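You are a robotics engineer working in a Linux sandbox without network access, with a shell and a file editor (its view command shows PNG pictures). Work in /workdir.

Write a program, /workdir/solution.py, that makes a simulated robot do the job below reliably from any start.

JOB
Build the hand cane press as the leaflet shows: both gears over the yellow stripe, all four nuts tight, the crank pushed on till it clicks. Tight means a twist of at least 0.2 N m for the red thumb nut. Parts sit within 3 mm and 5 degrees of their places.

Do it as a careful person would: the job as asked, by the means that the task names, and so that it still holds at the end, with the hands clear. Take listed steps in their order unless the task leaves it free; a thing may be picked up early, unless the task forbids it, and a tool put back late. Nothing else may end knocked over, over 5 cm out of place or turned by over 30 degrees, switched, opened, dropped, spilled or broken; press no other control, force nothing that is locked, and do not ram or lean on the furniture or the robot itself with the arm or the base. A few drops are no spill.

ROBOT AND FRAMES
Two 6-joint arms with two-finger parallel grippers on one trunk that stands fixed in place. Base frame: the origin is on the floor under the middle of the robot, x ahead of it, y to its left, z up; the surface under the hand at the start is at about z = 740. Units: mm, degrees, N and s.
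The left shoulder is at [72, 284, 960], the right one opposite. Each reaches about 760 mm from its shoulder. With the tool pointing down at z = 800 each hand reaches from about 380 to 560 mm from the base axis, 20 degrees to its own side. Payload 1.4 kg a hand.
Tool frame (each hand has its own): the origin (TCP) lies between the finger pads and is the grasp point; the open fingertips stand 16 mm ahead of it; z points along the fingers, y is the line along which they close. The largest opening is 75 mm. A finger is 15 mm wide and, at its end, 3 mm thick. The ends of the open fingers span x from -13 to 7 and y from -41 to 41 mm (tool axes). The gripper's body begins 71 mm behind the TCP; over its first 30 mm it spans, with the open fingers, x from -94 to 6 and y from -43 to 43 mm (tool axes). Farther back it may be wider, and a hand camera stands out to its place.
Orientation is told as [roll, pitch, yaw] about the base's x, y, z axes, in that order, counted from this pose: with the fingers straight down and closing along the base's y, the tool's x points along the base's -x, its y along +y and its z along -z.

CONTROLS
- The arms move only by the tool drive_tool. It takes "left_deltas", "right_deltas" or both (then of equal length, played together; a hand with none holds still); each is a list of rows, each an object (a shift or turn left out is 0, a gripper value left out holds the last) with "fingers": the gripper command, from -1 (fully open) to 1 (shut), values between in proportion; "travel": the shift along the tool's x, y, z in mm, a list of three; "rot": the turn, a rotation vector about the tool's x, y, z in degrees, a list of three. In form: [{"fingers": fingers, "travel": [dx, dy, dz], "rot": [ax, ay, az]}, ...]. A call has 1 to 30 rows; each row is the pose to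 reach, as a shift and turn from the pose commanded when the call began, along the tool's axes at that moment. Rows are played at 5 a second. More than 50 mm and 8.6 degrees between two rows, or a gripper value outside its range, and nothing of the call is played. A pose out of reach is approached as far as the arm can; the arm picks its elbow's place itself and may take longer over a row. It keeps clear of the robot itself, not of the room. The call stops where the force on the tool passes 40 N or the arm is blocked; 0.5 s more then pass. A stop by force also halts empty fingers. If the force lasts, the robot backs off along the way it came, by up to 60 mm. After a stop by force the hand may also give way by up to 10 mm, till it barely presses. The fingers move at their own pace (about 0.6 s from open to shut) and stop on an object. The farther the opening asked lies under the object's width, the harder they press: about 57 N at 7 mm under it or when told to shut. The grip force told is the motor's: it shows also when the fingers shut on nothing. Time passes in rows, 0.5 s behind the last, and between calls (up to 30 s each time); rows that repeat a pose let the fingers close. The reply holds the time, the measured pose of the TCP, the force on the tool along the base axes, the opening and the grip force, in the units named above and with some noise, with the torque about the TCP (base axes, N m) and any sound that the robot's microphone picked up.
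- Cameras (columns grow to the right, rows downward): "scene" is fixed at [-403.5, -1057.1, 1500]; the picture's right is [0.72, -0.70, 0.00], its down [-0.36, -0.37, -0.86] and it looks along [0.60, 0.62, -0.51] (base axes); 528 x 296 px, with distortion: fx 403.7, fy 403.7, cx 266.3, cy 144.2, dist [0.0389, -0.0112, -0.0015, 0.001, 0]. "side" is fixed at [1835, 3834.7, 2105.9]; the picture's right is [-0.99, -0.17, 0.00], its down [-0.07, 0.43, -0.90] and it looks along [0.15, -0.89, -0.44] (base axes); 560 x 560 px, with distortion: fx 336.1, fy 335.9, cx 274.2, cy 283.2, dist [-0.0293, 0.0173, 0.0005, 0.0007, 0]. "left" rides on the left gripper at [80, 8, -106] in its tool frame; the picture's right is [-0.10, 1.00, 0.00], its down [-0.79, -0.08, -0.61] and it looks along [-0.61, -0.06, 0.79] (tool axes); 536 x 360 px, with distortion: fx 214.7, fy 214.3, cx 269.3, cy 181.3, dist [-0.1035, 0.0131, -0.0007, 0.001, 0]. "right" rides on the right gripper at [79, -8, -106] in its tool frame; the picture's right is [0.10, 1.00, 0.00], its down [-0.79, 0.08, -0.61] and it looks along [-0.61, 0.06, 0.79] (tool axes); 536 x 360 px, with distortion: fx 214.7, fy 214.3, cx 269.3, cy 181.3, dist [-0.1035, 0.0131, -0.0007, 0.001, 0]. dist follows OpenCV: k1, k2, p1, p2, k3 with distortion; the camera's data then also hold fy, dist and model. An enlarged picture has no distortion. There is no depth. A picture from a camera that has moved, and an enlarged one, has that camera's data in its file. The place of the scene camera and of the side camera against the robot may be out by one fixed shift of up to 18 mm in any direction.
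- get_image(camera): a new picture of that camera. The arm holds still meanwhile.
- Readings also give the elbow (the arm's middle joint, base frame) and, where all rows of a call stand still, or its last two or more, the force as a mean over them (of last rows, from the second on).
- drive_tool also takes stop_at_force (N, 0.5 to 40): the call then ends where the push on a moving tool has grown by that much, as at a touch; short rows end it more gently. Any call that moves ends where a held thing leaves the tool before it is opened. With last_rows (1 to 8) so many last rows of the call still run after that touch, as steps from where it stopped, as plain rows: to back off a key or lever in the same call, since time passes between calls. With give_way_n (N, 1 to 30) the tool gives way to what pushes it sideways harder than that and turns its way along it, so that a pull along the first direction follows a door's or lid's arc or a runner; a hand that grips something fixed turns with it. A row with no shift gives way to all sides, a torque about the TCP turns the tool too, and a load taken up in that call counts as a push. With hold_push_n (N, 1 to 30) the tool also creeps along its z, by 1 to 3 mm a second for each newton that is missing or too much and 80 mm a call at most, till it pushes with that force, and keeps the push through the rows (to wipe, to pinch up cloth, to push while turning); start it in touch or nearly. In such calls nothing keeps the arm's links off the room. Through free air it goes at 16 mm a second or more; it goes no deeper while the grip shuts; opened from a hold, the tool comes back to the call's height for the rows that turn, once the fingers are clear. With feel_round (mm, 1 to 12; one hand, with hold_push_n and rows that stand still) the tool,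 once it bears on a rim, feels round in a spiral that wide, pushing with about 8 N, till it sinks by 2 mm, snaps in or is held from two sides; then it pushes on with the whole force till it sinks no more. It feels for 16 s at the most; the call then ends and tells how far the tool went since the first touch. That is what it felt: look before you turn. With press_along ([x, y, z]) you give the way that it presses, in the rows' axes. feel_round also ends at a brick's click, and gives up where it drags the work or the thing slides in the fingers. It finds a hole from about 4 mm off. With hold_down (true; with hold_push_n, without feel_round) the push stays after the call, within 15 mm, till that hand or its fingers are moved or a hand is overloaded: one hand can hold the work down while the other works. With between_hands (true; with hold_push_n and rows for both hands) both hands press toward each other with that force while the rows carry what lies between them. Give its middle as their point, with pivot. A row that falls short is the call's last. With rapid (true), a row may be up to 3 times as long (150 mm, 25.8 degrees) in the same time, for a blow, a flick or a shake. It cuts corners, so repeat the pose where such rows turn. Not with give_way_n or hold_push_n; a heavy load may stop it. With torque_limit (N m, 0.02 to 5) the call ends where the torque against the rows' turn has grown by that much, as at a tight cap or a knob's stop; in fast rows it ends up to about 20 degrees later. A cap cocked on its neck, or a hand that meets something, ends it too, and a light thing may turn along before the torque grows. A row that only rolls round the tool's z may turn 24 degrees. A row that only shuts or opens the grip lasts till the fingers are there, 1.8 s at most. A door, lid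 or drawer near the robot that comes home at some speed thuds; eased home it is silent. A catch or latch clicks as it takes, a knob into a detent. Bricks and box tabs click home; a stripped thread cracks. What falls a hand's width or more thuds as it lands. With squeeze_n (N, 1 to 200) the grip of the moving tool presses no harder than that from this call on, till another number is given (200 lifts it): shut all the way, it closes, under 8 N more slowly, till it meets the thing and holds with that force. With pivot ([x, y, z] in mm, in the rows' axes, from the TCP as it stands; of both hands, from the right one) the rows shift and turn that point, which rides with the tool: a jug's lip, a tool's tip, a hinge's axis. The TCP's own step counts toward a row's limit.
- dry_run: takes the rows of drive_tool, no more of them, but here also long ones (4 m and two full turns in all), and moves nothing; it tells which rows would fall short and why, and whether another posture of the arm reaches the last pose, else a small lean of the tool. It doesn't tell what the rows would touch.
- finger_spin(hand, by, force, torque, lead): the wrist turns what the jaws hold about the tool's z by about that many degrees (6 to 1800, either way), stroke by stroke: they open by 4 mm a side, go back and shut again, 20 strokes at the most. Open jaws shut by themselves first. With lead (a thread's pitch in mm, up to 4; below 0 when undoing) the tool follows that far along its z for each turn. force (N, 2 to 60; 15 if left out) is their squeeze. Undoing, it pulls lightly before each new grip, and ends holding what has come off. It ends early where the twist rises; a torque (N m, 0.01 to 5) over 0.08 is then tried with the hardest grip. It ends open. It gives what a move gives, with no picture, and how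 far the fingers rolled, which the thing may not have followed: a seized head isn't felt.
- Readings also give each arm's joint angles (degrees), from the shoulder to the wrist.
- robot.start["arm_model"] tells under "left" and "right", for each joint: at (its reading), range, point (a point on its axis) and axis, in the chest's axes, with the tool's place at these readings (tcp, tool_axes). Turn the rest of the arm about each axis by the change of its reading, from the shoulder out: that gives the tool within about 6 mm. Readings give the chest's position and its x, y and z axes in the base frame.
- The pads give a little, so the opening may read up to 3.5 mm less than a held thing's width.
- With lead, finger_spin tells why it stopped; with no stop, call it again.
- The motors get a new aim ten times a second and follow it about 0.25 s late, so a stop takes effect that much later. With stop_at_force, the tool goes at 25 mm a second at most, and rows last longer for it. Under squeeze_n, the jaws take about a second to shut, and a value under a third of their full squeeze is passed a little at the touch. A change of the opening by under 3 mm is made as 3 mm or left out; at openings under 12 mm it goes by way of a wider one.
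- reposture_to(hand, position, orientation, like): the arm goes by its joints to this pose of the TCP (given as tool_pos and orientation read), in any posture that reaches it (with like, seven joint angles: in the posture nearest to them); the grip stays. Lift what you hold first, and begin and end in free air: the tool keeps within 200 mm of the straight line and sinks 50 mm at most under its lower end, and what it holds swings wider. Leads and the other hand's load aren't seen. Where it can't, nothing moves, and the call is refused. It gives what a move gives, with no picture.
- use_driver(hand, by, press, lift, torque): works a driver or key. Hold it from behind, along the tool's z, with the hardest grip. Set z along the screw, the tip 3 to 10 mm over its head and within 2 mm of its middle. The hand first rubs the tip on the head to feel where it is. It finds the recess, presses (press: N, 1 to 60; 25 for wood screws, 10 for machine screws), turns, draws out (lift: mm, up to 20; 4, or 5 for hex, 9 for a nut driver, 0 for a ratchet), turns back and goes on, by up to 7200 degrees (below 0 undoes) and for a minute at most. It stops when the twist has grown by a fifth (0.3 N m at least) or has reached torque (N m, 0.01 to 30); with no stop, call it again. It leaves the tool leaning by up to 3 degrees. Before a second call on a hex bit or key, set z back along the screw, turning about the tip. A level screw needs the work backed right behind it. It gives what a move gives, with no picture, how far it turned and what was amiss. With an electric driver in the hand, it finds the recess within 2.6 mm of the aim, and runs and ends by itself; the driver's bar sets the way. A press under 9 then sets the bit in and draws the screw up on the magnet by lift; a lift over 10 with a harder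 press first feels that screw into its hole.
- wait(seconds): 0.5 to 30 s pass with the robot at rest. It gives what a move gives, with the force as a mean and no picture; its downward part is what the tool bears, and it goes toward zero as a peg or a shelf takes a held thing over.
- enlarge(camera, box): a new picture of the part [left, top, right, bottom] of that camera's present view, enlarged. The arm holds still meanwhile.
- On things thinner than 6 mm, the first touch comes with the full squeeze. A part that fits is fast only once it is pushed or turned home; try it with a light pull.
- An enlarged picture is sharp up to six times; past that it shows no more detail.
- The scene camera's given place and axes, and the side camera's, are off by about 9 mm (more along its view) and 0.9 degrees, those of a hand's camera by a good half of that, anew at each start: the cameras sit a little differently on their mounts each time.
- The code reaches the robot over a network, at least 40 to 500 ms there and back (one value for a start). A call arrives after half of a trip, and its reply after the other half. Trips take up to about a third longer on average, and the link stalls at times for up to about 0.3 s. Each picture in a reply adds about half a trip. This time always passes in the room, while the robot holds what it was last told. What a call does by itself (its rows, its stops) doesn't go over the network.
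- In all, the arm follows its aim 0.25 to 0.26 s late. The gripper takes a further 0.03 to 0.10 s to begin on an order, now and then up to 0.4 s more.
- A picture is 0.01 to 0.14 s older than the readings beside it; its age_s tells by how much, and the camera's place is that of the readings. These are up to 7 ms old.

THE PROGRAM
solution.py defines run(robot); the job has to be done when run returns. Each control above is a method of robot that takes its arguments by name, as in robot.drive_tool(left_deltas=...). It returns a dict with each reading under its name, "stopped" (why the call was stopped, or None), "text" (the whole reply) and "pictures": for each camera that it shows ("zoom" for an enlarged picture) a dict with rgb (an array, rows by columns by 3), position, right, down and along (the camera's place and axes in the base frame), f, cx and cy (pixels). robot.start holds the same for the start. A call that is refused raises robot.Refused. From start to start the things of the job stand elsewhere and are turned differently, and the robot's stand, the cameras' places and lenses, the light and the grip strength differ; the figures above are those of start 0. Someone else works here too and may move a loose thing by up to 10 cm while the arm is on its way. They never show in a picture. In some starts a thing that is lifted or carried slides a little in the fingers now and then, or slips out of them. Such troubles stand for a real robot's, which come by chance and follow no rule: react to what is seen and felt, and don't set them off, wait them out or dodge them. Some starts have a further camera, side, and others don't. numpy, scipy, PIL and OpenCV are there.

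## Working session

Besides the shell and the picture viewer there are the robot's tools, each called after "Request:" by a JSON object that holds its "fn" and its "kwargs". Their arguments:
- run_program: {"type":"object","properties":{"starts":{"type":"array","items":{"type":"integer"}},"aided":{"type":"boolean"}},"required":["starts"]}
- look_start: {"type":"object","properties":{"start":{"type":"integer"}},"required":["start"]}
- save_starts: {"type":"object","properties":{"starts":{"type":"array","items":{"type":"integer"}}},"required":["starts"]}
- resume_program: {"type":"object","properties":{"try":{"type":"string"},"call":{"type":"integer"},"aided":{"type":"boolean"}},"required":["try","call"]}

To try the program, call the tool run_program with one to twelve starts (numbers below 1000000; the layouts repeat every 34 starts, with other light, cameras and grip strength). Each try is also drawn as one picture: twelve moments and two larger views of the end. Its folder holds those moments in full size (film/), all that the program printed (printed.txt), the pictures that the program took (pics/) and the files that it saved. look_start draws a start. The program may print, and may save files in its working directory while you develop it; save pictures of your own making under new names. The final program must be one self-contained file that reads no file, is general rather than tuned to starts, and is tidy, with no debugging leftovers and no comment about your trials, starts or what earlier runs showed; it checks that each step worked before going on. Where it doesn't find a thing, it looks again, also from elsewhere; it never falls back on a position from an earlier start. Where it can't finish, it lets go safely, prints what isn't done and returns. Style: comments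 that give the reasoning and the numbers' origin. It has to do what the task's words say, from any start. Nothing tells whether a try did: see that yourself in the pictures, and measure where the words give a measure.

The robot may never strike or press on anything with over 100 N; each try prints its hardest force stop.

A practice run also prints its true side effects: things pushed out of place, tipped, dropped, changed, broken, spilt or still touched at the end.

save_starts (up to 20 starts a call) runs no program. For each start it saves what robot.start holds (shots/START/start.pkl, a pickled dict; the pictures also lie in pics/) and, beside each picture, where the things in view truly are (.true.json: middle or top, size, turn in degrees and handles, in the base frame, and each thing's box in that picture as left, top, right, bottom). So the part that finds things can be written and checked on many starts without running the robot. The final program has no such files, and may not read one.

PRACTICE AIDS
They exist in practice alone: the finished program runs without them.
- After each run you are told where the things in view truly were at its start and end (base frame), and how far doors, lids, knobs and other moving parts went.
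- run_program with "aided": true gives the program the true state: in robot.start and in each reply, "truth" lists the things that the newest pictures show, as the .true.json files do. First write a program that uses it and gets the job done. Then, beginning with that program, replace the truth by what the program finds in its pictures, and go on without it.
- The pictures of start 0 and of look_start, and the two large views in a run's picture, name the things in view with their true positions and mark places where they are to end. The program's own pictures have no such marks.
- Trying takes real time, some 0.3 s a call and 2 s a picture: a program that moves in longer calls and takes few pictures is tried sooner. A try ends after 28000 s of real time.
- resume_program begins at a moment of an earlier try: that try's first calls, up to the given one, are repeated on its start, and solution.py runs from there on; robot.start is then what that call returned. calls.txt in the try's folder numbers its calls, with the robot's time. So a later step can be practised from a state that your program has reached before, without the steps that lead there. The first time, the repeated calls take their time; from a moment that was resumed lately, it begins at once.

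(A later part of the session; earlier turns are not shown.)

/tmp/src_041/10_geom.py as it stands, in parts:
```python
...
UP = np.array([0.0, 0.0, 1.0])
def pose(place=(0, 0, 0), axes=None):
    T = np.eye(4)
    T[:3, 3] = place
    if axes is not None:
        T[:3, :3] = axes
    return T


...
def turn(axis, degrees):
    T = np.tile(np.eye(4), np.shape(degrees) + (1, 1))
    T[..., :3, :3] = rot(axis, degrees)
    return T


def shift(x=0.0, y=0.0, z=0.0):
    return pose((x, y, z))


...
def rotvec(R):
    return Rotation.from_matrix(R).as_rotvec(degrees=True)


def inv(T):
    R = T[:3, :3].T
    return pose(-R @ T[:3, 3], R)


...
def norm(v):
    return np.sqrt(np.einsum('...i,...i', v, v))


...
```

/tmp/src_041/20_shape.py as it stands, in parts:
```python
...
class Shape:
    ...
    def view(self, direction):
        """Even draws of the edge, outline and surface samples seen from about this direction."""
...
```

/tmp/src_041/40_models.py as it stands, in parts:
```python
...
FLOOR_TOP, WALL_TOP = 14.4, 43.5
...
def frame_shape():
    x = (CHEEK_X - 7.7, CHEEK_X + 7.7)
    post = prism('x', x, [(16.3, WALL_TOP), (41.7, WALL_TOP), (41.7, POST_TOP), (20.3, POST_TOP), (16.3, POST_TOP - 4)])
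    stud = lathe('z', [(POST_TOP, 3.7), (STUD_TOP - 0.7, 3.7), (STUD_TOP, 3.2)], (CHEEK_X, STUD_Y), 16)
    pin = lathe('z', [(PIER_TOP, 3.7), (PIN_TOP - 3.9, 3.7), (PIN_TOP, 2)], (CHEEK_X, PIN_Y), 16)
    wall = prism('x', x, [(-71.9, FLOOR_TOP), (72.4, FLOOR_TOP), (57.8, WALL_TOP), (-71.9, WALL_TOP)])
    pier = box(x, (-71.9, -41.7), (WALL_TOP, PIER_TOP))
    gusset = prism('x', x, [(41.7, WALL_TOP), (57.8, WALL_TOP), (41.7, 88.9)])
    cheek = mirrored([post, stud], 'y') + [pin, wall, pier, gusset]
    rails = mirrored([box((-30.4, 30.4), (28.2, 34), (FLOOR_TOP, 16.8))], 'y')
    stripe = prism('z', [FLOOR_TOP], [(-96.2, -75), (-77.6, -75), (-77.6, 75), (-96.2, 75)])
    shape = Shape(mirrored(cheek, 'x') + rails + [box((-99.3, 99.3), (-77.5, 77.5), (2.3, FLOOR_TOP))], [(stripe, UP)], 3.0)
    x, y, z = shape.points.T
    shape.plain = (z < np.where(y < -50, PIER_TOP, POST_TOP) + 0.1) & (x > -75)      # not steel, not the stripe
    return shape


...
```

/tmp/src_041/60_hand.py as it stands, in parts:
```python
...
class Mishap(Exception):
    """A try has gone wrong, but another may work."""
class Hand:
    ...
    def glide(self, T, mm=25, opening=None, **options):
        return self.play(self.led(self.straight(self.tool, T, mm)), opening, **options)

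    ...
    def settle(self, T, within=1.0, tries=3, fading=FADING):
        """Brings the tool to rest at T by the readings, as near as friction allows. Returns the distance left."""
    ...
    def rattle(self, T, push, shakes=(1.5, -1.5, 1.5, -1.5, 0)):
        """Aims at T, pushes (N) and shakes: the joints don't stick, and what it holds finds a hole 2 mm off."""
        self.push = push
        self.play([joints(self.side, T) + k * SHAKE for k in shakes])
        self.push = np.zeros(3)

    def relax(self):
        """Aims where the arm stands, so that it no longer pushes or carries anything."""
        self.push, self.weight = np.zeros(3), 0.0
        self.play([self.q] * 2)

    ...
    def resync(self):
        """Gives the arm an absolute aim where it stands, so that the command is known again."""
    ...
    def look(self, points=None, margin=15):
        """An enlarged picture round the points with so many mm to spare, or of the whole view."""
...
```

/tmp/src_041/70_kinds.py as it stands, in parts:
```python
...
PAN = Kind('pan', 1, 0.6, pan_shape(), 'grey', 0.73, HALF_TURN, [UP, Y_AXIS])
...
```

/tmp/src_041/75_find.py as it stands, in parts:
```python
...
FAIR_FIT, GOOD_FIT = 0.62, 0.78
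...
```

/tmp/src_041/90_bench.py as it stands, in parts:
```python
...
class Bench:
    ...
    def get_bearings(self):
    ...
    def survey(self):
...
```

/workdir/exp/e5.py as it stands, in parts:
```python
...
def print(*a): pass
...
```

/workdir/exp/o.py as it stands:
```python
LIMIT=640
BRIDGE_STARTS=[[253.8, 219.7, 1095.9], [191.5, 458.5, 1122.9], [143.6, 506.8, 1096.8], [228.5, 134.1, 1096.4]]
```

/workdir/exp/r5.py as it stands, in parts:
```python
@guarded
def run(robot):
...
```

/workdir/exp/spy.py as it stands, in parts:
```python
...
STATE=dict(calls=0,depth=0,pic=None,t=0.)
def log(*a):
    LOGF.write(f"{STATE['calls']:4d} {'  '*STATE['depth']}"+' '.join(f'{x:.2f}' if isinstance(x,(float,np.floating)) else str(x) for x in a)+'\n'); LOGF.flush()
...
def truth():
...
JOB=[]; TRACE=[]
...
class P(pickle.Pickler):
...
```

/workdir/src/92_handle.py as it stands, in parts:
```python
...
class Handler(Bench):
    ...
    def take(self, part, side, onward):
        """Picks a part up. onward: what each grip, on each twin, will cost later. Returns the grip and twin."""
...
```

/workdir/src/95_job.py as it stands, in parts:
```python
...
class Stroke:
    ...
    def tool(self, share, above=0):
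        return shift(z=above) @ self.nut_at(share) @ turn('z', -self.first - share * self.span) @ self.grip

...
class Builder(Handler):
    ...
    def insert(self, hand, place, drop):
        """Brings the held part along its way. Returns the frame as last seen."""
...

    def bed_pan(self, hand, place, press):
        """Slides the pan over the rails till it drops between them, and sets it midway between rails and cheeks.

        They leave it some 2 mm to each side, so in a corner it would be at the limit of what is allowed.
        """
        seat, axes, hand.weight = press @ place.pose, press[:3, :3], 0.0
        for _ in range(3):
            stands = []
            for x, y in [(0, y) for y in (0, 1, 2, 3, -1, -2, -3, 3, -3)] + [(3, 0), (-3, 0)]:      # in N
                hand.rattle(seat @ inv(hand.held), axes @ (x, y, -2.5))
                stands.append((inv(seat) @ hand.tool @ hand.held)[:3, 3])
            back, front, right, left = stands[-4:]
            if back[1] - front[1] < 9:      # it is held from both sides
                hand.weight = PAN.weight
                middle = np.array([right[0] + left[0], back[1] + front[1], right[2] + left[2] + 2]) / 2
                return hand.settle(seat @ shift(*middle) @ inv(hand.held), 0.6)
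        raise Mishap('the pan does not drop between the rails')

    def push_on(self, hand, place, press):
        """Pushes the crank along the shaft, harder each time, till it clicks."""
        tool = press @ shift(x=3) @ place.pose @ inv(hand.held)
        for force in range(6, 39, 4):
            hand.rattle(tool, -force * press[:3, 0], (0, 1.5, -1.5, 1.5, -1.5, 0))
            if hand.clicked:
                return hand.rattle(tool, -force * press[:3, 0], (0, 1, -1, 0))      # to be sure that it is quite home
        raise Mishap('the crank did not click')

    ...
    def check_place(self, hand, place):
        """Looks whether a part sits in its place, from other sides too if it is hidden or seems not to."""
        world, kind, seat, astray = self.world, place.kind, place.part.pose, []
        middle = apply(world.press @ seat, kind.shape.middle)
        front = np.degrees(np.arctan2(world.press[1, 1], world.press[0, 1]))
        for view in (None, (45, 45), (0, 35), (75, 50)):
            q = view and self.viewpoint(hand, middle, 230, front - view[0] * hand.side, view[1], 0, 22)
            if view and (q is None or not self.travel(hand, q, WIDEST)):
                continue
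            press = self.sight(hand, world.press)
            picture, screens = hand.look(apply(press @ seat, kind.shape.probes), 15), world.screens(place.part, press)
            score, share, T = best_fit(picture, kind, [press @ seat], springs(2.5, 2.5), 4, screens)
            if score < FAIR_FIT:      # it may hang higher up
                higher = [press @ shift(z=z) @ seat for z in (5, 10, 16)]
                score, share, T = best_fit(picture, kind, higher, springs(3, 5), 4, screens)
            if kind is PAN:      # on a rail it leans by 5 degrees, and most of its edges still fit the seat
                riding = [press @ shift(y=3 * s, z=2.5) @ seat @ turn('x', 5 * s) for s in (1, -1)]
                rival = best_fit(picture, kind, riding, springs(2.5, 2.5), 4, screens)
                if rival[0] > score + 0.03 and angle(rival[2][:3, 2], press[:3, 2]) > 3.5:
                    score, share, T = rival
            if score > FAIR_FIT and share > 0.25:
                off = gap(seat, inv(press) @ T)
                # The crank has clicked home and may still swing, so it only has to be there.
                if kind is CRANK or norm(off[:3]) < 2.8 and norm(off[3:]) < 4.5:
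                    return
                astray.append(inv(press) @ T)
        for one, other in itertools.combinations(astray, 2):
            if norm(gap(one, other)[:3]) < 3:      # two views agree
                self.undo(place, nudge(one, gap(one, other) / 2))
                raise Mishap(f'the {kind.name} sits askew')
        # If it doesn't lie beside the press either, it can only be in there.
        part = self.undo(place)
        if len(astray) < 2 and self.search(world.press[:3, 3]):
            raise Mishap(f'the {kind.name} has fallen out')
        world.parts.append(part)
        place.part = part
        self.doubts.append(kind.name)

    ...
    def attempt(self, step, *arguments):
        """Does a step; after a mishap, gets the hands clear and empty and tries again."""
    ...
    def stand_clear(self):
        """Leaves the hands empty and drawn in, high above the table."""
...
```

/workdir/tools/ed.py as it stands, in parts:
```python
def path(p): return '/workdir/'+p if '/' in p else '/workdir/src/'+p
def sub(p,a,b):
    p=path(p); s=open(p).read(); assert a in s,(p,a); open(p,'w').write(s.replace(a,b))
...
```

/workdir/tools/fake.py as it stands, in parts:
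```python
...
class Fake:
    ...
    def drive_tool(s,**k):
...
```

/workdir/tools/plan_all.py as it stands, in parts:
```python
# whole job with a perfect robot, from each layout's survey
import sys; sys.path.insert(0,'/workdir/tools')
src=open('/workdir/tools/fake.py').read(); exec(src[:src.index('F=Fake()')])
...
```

```bash
cd /workdir && cat > /tmp/e3.py <<'E'
import sys; sys.path.insert(0,'/workdir/tools')
from ed import *
J='src/95_job.py'
s=open(J).read(); a=s.index('    def bed_pan(self'); b=s.index('    def push_on(')
s=s[:a]+'''    def bed_pan(self, hand, place, press):
        """Slides the pan slowly across the rails, which are 6 mm high, till it drops between them."""
        seat, hand.weight, force = press @ place.pose, 0.0, 0.0
        for k, y in enumerate(np.r_[0:-8:-1, -8:8, 8:-8:-1]):
            hand.rattle(seat @ turn('z', (0, 0, 1.5, -1.5)[k % 4] * (k > 7)) @ inv(hand.held), force * seat[:3, 1] - 3 * UP)
            _, aside, height = (inv(seat) @ hand.tool @ hand.held)[:3, 3]
            if height < 3:
                return hand.rattle(seat @ inv(hand.held), -2 * UP)
            force = np.clip(force + 0.25 * (y - aside), -8, 8)      # the wrist yields some 2.5 mm for each N
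        raise Mishap('the pan does not drop between the rails')

'''+s[b:]
a=s.index('            if kind is PAN:      # on a rail'); b=s.index('            if score > FAIR_FIT and share > 0.25:')
s=s[:a]+s[b:]
open(J,'w').write(s)
sub(J,'''                astray.append(inv(press) @ T)
''','''                astray.append(inv(press) @ T)
                clearly += score > GOOD_FIT - 0.03 and (norm(off[:3]) > 4 or norm(off[3:]) > 5)
                if clearly > 1:      # a poorer view that fits by chance must not outvote them
                    break
''')
sub(J,"world, kind, seat, astray = self.world, place.kind, place.part.pose, []","world, kind, seat, astray, clearly = self.world, place.kind, place.part.pose, [], 0")
sub('src/40_models.py','(28.2, 34), (FLOOR_TOP, 16.8)','(28.2, 34), (FLOOR_TOP, 16.8)')
E
python3 /tmp/e3.py; cat > exp/r9.py <<'E'
def trial_bed(job):
    real=job.bed_pan; state=[]; rattle=Hand.rattle
    def told(s,*a,**k):
        rattle(s,*a,**k)
        if STATE.get('each'):
            s.look(); T=inv(STATE['each'])@s.tool@s.held; log('STEP',T[:3,3],rotvec(T[:3,:3])); truth()
    Hand.rattle=told
    def bed(hand,place,press):
        at=lambda P,z: P@shift(z=z)@place.pose@inv(hand.held)
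        for n,(how,dy,yaw) in enumerate((('slide',0,0),('feel',0,0),('slide',4,0),('feel',4,0),('slide',-4,0),('feel',-4,0),('slide',3,2.5),('slide',-1,0))):
            bad=press@shift(y=dy)@turn('z',yaw); hand.weight=PAN.weight
            if n:
                hand.glide(shift(z=12)@hand.tool,8); hand.settle(at(bad,12),1.2,2); hand.glide(at(bad,5),4)
            c=STATE['calls']
            if how=='slide':
                STATE['each']=press if n==0 and hand.side<0 else None
                if STATE['each'] is not None: STATE['each']=Truthy(press)
                try: real(hand,place,bad)
                except Mishap: pass
                STATE['each']=None
            else:
                hand.relax()
                r=job.robot.drive_tool(**{hand.name+'_deltas':[{}]*3},hold_push_n=6,feel_round=6,press_along=(-hand.tool[2,:3]).tolist())
                hand.take(r,hand.command); hand.resync()
            c=STATE['calls']-c
            hand.look(); T=inv(press)@hand.tool@hand.held; log('BED',how,dy,yaw,'calls',c,T[:3,3],rotvec(T[:3,:3])); truth()
    job.bed_pan=bed
class Truthy(np.ndarray):
    def __new__(c,a): return np.asarray(a).view(c)
    def __bool__(s): return True
@guarded
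def run(robot):
    job=Builder(robot); JOB[:]=[job]
    job.get_bearings(); job.survey()
    job.attempt(job.draw_near,job.end_costs)
    trial_bed(job); job.attempt(job.fit_one,job.steps[0]); truth()
    job.stand_clear()
E
python3 - <<'E'
s=open('/workdir/exp/r9.py').read()
s=s.replace("if STATE.get('each'):","if STATE.get('each') is not None:").replace("                if STATE['each'] is not None: STATE['each']=Truthy(press)\n","")
a=s.index('class Truthy'); b=s.index('@guarded'); s=s[:a]+s[b:]
open('/workdir/exp/r9.py','w').write(s)
E
echo "LIMIT=680" > exp/o.py; tools/build.sh 99 exp/spy.py exp/o.py exp/r9.py; python3 -c "
import numpy as np; print(np.r_[0:-8:-1, -8:8, 8:-8:-1])"
```

```text
[ 0 -1 -2 -3 -4 -5 -6 -7 -8 -7 -6 -5 -4 -3 -2 -1  0  1  2  3  4  5  6  7
  8  7  6  5  4  3  2  1  0 -1 -2 -3 -4 -5 -6 -7]
```

Request:
{"fn": "run_program", "kwargs": {"starts": [34,102,136,39,90,94], "aided": true}}

```text
start 34: the program ran to its end; ended at 681 s after 457 calls; force stops 0; side effects: cp pan is still touched; cp frame is still touched; picture: runs/043_start34/film.png
truly, at the start (base frame, mm): short-shafted roller middle [718.0, -128.0, 780.0], turned -168.0 degrees; hand press frame middle [532.0, -334.0, 831.0], turned -135.0 degrees; long-shafted roller middle [786.0, -189.0, 780.0], turned -170.0 degrees; juice pan middle [683.0, -36.0, 761.0], turned -124.0 degrees; pulp strainer middle [608.0, -147.0, 758.0], turned -124.0 degrees; feed plate middle [647.0, 59.0, 760.0], turned 49.0 degrees; brass bearing block middle [319.0, -374.0, 762.0], turned 40.0 degrees; white spacer block middle [383.0, -400.0, 775.0], turned 70.0 degrees; black top block middle [293.0, -307.0, 761.0], turned 178.0 degrees; clamp bridge middle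 [448.0, -491.0, 755.0], turned -135.0 degrees; brass bearing block middle [225.0, -596.0, 757.0], turned -109.0 degrees; white spacer block middle [337.0, -485.0, 775.0], turned -135.0 degrees; black top block middle [231.0, -379.0, 761.0], turned -135.0 degrees; clamp bridge middle [395.0, -544.0, 755.0], turned -135.0 degrees; red thumb nut middle [369.0, -333.0, 752.0], turned 134.0 degrees; red thumb nut middle [209.0, -433.0, 756.0], turned -171.0 degrees
truly, at the end (base frame, mm): short-shafted roller middle [718.0, -128.0, 780.0], turned -171.0 degrees; hand press frame middle [432.0, -243.0, 831.0], turned -135.0 degrees; long-shafted roller middle [786.0, -189.0, 780.0], turned -173.0 degrees; juice pan middle [430.0, -238.0, 777.0], turned -136.0 degrees; pulp strainer middle [608.0, -147.0, 758.0], turned -124.0 degrees; feed plate middle [647.0, 59.0, 760.0], turned 49.0 degrees; brass bearing block middle [319.0, -374.0, 762.0], turned 40.0 degrees; white spacer block middle [383.0, -400.0, 775.0], turned 70.0 degrees; black top block middle [293.0, -307.0, 761.0], turned 178.0 degrees; clamp bridge middle [448.0, -491.0, 755.0], turned -135.0 degrees; brass bearing block middle [225.0, -596.0, 757.0], turned -109.0 degrees; white spacer block middle [337.0, -485.0, 775.0], turned -135.0 degrees; black top block middle [231.0, -379.0, 761.0], turned -135.0 degrees; clamp bridge middle [395.0, -544.0, 755.0], turned -135.0 degrees; red thumb nut middle [513.0, -57.0, 752.0], turned -138.0 degrees; red thumb nut middle [209.0, -433.0, 756.0], turned -171.0 degrees
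de, T) + k * SHAKE for k in shakes])
    ~~~~~~~~~^^^^^^^^^^^^^^^^^^^^^^^^^^^^^^^^^^^^^^^^^^^^^^^^^^^^
  File "solution.py", line 2804, in play_
    r=_play(s,aims,*a,**k)
  File "solution.py", line 820, in play
    self.take(self.robot.drive_tool(**{self.name + '_deltas': rows}, **options), command)
              ~~~~~~~~~~~~~~~~~~~~~^^^^^^^^^^^^^^^^^^^^^^^^^^^^^^^^^^^^^^^^^^^^
  File "solution.py", line 2648, in g
    if STATE['t']>globals().get('LIMIT',1e9): raise KeyboardInterrupt('time')
                                              ^^^^^^^^^^^^^^^^^^^^^^^^^^^^^^^
KeyboardInterrupt: time

start 102: the program ran to its end; ended at 680 s after 414 calls; force stops 0; side effects: cp pan is still touched; cp frame is still touched; picture: runs/043_start102/film.png
truly, at the start (base frame, mm): short-shafted roller middle [718.0, -128.0, 780.0], turned -168.0 degrees; hand press frame middle [532.0, -334.0, 831.0], turned -135.0 degrees; long-shafted roller middle [786.0, -189.0, 780.0], turned -170.0 degrees; juice pan middle [683.0, -36.0, 761.0], turned -124.0 degrees; pulp strainer middle [608.0, -147.0, 758.0], turned -124.0 degrees; feed plate middle [647.0, 59.0, 760.0], turned 49.0 degrees; brass bearing block middle [319.0, -374.0, 762.0], turned 40.0 degrees; white spacer block middle [383.0, -400.0, 775.0], turned 70.0 degrees; black top block middle [293.0, -307.0, 761.0], turned 178.0 degrees; clamp bridge middle [448.0, -491.0, 755.0], turned -135.0 degrees; brass bearing block middle [225.0, -596.0, 757.0], turned -109.0 degrees; white spacer block middle [337.0, -485.0, 775.0], turned -135.0 degrees; black top block middle [231.0, -379.0, 761.0], turned -135.0 degrees; clamp bridge middle [395.0, -544.0, 755.0], turned -135.0 degrees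; red thumb nut middle [369.0, -333.0, 752.0], turned 134.0 degrees; red thumb nut middle [209.0, -433.0, 756.0], turned -171.0 degrees
truly, at the end (base frame, mm): short-shafted roller middle [718.0, -128.0, 780.0], turned -174.0 degrees; hand press frame middle [438.0, -250.0, 831.0], turned -138.0 degrees; long-shafted roller middle [786.0, -189.0, 780.0], turned -177.0 degrees; juice pan middle [442.0, -254.0, 775.0], turned -134.0 degrees; pulp strainer middle [608.0, -147.0, 758.0], turned -124.0 degrees; feed plate middle [647.0, 59.0, 760.0], turned 49.0 degrees; white spacer block middle [383.0, -400.0, 775.0], turned 70.0 degrees; black top block middle [293.0, -307.0, 761.0], turned 178.0 degrees; red thumb nut middle [489.0, -16.0, 752.0], turned -138.0 degrees; bearing board middle [312.0, -474.0, 744.0], turned -135.0 degrees; cane press leaflet middle [638.0, -532.0, 873.0], turned -135.0 degrees; roller board middle [693.0, -121.0, 761.0], turned -124.0 degrees; nappy cream jar middle [441.0, -405.0, 468.0], turned -135.0 degrees; toy block middle [375.0, -474.0, 468.0], turned -123.0 degrees; baby things board middle [433.0, -469.0, 444.0], turned -135.0 degrees; dark serving tray middle [663.0, -373.0, 449.0], turned -135.0 degrees
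de, T) + k * SHAKE for k in shakes])
    ~~~~~~~~~^^^^^^^^^^^^^^^^^^^^^^^^^^^^^^^^^^^^^^^^^^^^^^^^^^^^
  File "solution.py", line 2804, in play_
    r=_play(s,aims,*a,**k)
  File "solution.py", line 820, in play
    self.take(self.robot.drive_tool(**{self.name + '_deltas': rows}, **options), command)
              ~~~~~~~~~~~~~~~~~~~~~^^^^^^^^^^^^^^^^^^^^^^^^^^^^^^^^^^^^^^^^^^^^
  File "solution.py", line 2648, in g
    if STATE['t']>globals().get('LIMIT',1e9): raise KeyboardInterrupt('time')
                                              ^^^^^^^^^^^^^^^^^^^^^^^^^^^^^^^
KeyboardInterrupt: time

start 136: the program ran to its end; ended at 682 s after 387 calls; force stops 0; side effects: cp pan is still touched; cp frame is still touched; picture: runs/043_start136/film.png
truly, at the start (base frame, mm): short-shafted roller middle [718.0, -128.0, 780.0], turned -168.0 degrees; hand press frame middle [532.0, -334.0, 831.0], turned -135.0 degrees; long-shafted roller middle [786.0, -189.0, 780.0], turned -170.0 degrees; juice pan middle [683.0, -36.0, 761.0], turned -124.0 degrees; pulp strainer middle [608.0, -147.0, 758.0], turned -124.0 degrees; feed plate middle [647.0, 59.0, 760.0], turned 49.0 degrees; brass bearing block middle [319.0, -374.0, 762.0], turned 40.0 degrees; white spacer block middle [383.0, -400.0, 775.0], turned 70.0 degrees; black top block middle [293.0, -307.0, 761.0], turned 178.0 degrees; clamp bridge middle [448.0, -491.0, 755.0], turned -135.0 degrees; brass bearing block middle [225.0, -596.0, 757.0], turned -109.0 degrees; white spacer block middle [337.0, -485.0, 775.0], turned -135.0 degrees; black top block middle [231.0, -379.0, 761.0], turned -135.0 degrees; clamp bridge middle [395.0, -544.0, 755.0], turned -135.0 degrees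; red thumb nut middle [369.0, -333.0, 752.0], turned 134.0 degrees; red thumb nut middle [209.0, -433.0, 756.0], turned -171.0 degrees
truly, at the end (base frame, mm): short-shafted roller middle [718.0, -128.0, 780.0], turned -177.0 degrees; hand press frame middle [431.0, -240.0, 831.0], turned -136.0 degrees; long-shafted roller middle [786.0, -189.0, 780.0], turned -179.0 degrees; juice pan middle [433.0, -240.0, 777.0], turned -134.0 degrees; pulp strainer middle [608.0, -147.0, 758.0], turned -124.0 degrees; feed plate middle [647.0, 59.0, 760.0], turned 49.0 degrees; brass bearing block middle [319.0, -374.0, 762.0], turned 40.0 degrees; white spacer block middle [383.0, -400.0, 775.0], turned 70.0 degrees; black top block middle [293.0, -307.0, 761.0], turned 178.0 degrees; clamp bridge middle [448.0, -491.0, 755.0], turned -135.0 degrees; brass bearing block middle [225.0, -596.0, 757.0], turned -109.0 degrees; white spacer block middle [337.0, -485.0, 775.0], turned -135.0 degrees; black top block middle [231.0, -379.0, 761.0], turned -135.0 degrees; clamp bridge middle [395.0, -544.0, 755.0], turned -135.0 degrees; red thumb nut middle [516.0, -57.0, 752.0], turned -138.0 degrees; red thumb nut middle [209.0, -433.0, 756.0], turned -171.0 degrees
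de, T) + k * SHAKE for k in shakes])
    ~~~~~~~~~^^^^^^^^^^^^^^^^^^^^^^^^^^^^^^^^^^^^^^^^^^^^^^^^^^^^
  File "solution.py", line 2804, in play_
    r=_play(s,aims,*a,**k)
  File "solution.py", line 820, in play
    self.take(self.robot.drive_tool(**{self.name + '_deltas': rows}, **options), command)
              ~~~~~~~~~~~~~~~~~~~~~^^^^^^^^^^^^^^^^^^^^^^^^^^^^^^^^^^^^^^^^^^^^
  File "solution.py", line 2648, in g
    if STATE['t']>globals().get('LIMIT',1e9): raise KeyboardInterrupt('time')
                                              ^^^^^^^^^^^^^^^^^^^^^^^^^^^^^^^
KeyboardInterrupt: time

start 39: the program ran to its end; ended at 525 s after 309 calls; force stops 0; side effects: none; picture: runs/043_start39/film.png
truly, at the start (base frame, mm): short-shafted roller middle [599.0, 307.0, 780.0], turned -122.0 degrees; hand press frame middle [606.0, 38.0, 831.0], turned -91.0 degrees; long-shafted roller middle [690.0, 313.0, 780.0], turned -125.0 degrees; juice pan middle [508.0, 345.0, 761.0], turned -78.0 degrees; pulp strainer middle [536.0, 214.0, 758.0], turned -78.0 degrees; feed plate middle [393.0, 283.0, 757.0], turned 88.0 degrees; brass bearing block middle [399.0, -268.0, 762.0], turned -94.0 degrees; white spacer block middle [549.0, -102.0, 775.0], turned -118.0 degrees; black top block middle [470.0, -78.0, 758.0], turned 150.0 degrees; clamp bridge middle [664.0, -130.0, 755.0], turned -90.0 degrees; brass bearing block middle [534.0, -231.0, 762.0], turned 68.0 degrees; white spacer block middle [510.0, -156.0, 775.0], turned 64.0 degrees; black top block middle [473.0, -241.0, 761.0], turned 21.0 degrees; clamp bridge middle [643.0, -247.0, 755.0], turned 85.0 degrees; red thumb nut middle [405.0, -161.0, 756.0], turned 85.0 degrees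; red thumb nut middle [706.0, -355.0, 752.0], turned 12.0 degrees
truly, at the end (base frame, mm): short-shafted roller middle [599.0, 307.0, 780.0], turned -164.0 degrees; hand press frame middle [442.0, 40.0, 831.0], turned -90.0 degrees; long-shafted roller middle [689.0, 314.0, 780.0], turned -149.0 degrees; juice pan middle [442.0, 41.0, 768.0], turned -91.0 degrees; pulp strainer middle [535.0, 215.0, 758.0], turned -78.0 degrees; feed plate middle [393.0, 283.0, 757.0], turned 88.0 degrees; brass bearing block middle [399.0, -268.0, 762.0], turned -94.0 degrees; white spacer block middle [549.0, -102.0, 775.0], turned -118.0 degrees; black top block middle [458.0, -108.0, 761.0], turned 89.0 degrees; clamp bridge middle [664.0, -130.0, 755.0], turned -90.0 degrees; brass bearing block middle [534.0, -231.0, 762.0], turned 68.0 degrees; white spacer block middle [510.0, -156.0, 775.0], turned 64.0 degrees; black top block middle [473.0, -241.0, 761.0], turned 21.0 degrees; clamp bridge middle [643.0, -247.0, 755.0], turned 85.0 degrees; red thumb nut middle [405.0, -161.0, 756.0], turned 85.0 degrees; red thumb nut middle [706.0, -355.0, 752.0], turned 12.0 degrees

start 90: the program ran to its end; ended at 457 s after 251 calls; force stops 1, the hardest at 40 N; side effects: none; picture: runs/043_start90/film.png
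truly, at the start (base frame, mm): short-shafted roller middle [549.0, 357.0, 780.0], turned -110.0 degrees; hand press frame middle [584.0, 77.0, 831.0], turned -89.0 degrees; long-shafted roller middle [640.0, 363.0, 780.0], turned -113.0 degrees; juice pan middle [363.0, 417.0, 761.0], turned -158.0 degrees; pulp strainer middle [486.0, 264.0, 758.0], turned -78.0 degrees; feed plate middle [397.0, 317.0, 760.0], turned -78.0 degrees; brass bearing block middle [456.0, -80.0, 762.0], turned -90.0 degrees; white spacer block middle [500.0, -78.0, 775.0], turned 19.0 degrees; black top block middle [355.0, -91.0, 761.0], turned 136.0 degrees; clamp bridge middle [614.0, -80.0, 755.0], turned -90.0 degrees; brass bearing block middle [456.0, -155.0, 762.0], turned -90.0 degrees; white spacer block middle [487.0, -295.0, 771.0], turned -178.0 degrees; black top block middle [381.0, -155.0, 761.0], turned -90.0 degrees; clamp bridge middle [614.0, -155.0, 755.0], turned -90.0 degrees; red thumb nut middle [448.0, -30.0, 751.0], turned 139.0 degrees; red thumb nut middle [329.0, -264.0, 752.0], turned -179.0 degrees
truly, at the end (base frame, mm): short-shafted roller middle [549.0, 357.0, 780.0], turned -124.0 degrees; hand press frame middle [438.0, 75.0, 831.0], turned -87.0 degrees; long-shafted roller middle [640.0, 363.0, 780.0], turned -121.0 degrees; juice pan middle [360.0, 418.0, 761.0], turned -157.0 degrees; pulp strainer middle [486.0, 264.0, 758.0], turned -78.0 degrees; feed plate middle [397.0, 317.0, 760.0], turned -78.0 degrees; brass bearing block middle [456.0, -80.0, 762.0], turned -90.0 degrees; white spacer block middle [500.0, -78.0, 775.0], turned 19.0 degrees; black top block middle [355.0, -91.0, 761.0], turned 136.0 degrees; clamp bridge middle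 [614.0, -80.0, 755.0], turned -90.0 degrees; brass bearing block middle [456.0, -155.0, 762.0], turned -90.0 degrees; white spacer block middle [487.0, -295.0, 771.0], turned -178.0 degrees; black top block middle [381.0, -155.0, 761.0], turned -90.0 degrees; clamp bridge middle [614.0, -155.0, 755.0], turned -90.0 degrees; red thumb nut middle [340.0, 237.0, 748.0], turned -135.0 degrees; red thumb nut middle [329.0, -264.0, 752.0], turned -179.0 degrees

start 94: the program ran to its end; ended at 403 s after 241 calls; force stops 0; side effects: none; picture: runs/043_start94/film.png
truly, at the start (base frame, mm): short-shafted roller middle [543.0, 306.0, 780.0], turned -119.0 degrees; hand press frame middle [565.0, 33.0, 831.0], turned -88.0 degrees; long-shafted roller middle [634.0, 311.0, 780.0], turned -122.0 degrees; juice pan middle [453.0, 345.0, 761.0], turned -79.0 degrees; pulp strainer middle [478.0, 214.0, 758.0], turned -79.0 degrees; feed plate middle [390.0, 268.0, 760.0], turned -79.0 degrees; brass bearing block middle [456.0, -130.0, 762.0], turned -90.0 degrees; white spacer block middle [497.0, -113.0, 775.0], turned 18.0 degrees; black top block middle [370.0, -169.0, 761.0], turned 90.0 degrees; clamp bridge middle [614.0, -130.0, 755.0], turned -90.0 degrees; brass bearing block middle [445.0, -267.0, 762.0], turned 123.0 degrees; white spacer block middle [451.0, -191.0, 775.0], turned -69.0 degrees; black top block middle [367.0, -226.0, 761.0], turned 165.0 degrees; clamp bridge middle [539.0, -291.0, 755.0], turned -160.0 degrees; red thumb nut middle [356.0, -336.0, 756.0], turned -7.0 degrees; red thumb nut middle [361.0, -94.0, 756.0], turned -4.0 degrees
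truly, at the end (base frame, mm): short-shafted roller middle [543.0, 306.0, 780.0], turned -134.0 degrees; hand press frame middle [427.0, 27.0, 831.0], turned -87.0 degrees; long-shafted roller middle [634.0, 311.0, 780.0], turned -137.0 degrees; juice pan middle [425.0, 29.0, 768.0], turned -87.0 degrees; pulp strainer middle [478.0, 214.0, 758.0], turned -79.0 degrees; feed plate middle [390.0, 268.0, 760.0], turned -79.0 degrees; brass bearing block middle [456.0, -130.0, 762.0], turned -90.0 degrees; white spacer block middle [497.0, -113.0, 775.0], turned 18.0 degrees; black top block middle [370.0, -169.0, 761.0], turned 90.0 degrees; clamp bridge middle [614.0, -130.0, 755.0], turned -90.0 degrees; brass bearing block middle [445.0, -267.0, 762.0], turned 123.0 degrees; white spacer block middle [451.0, -191.0, 775.0], turned -69.0 degrees; black top block middle [367.0, -226.0, 761.0], turned 165.0 degrees; clamp bridge middle [539.0, -291.0, 755.0], turned -160.0 degrees; red thumb nut middle [356.0, -336.0, 756.0], turned -7.0 degrees; red thumb nut middle [330.0, 192.0, 748.0], turned -58.0 degrees
```

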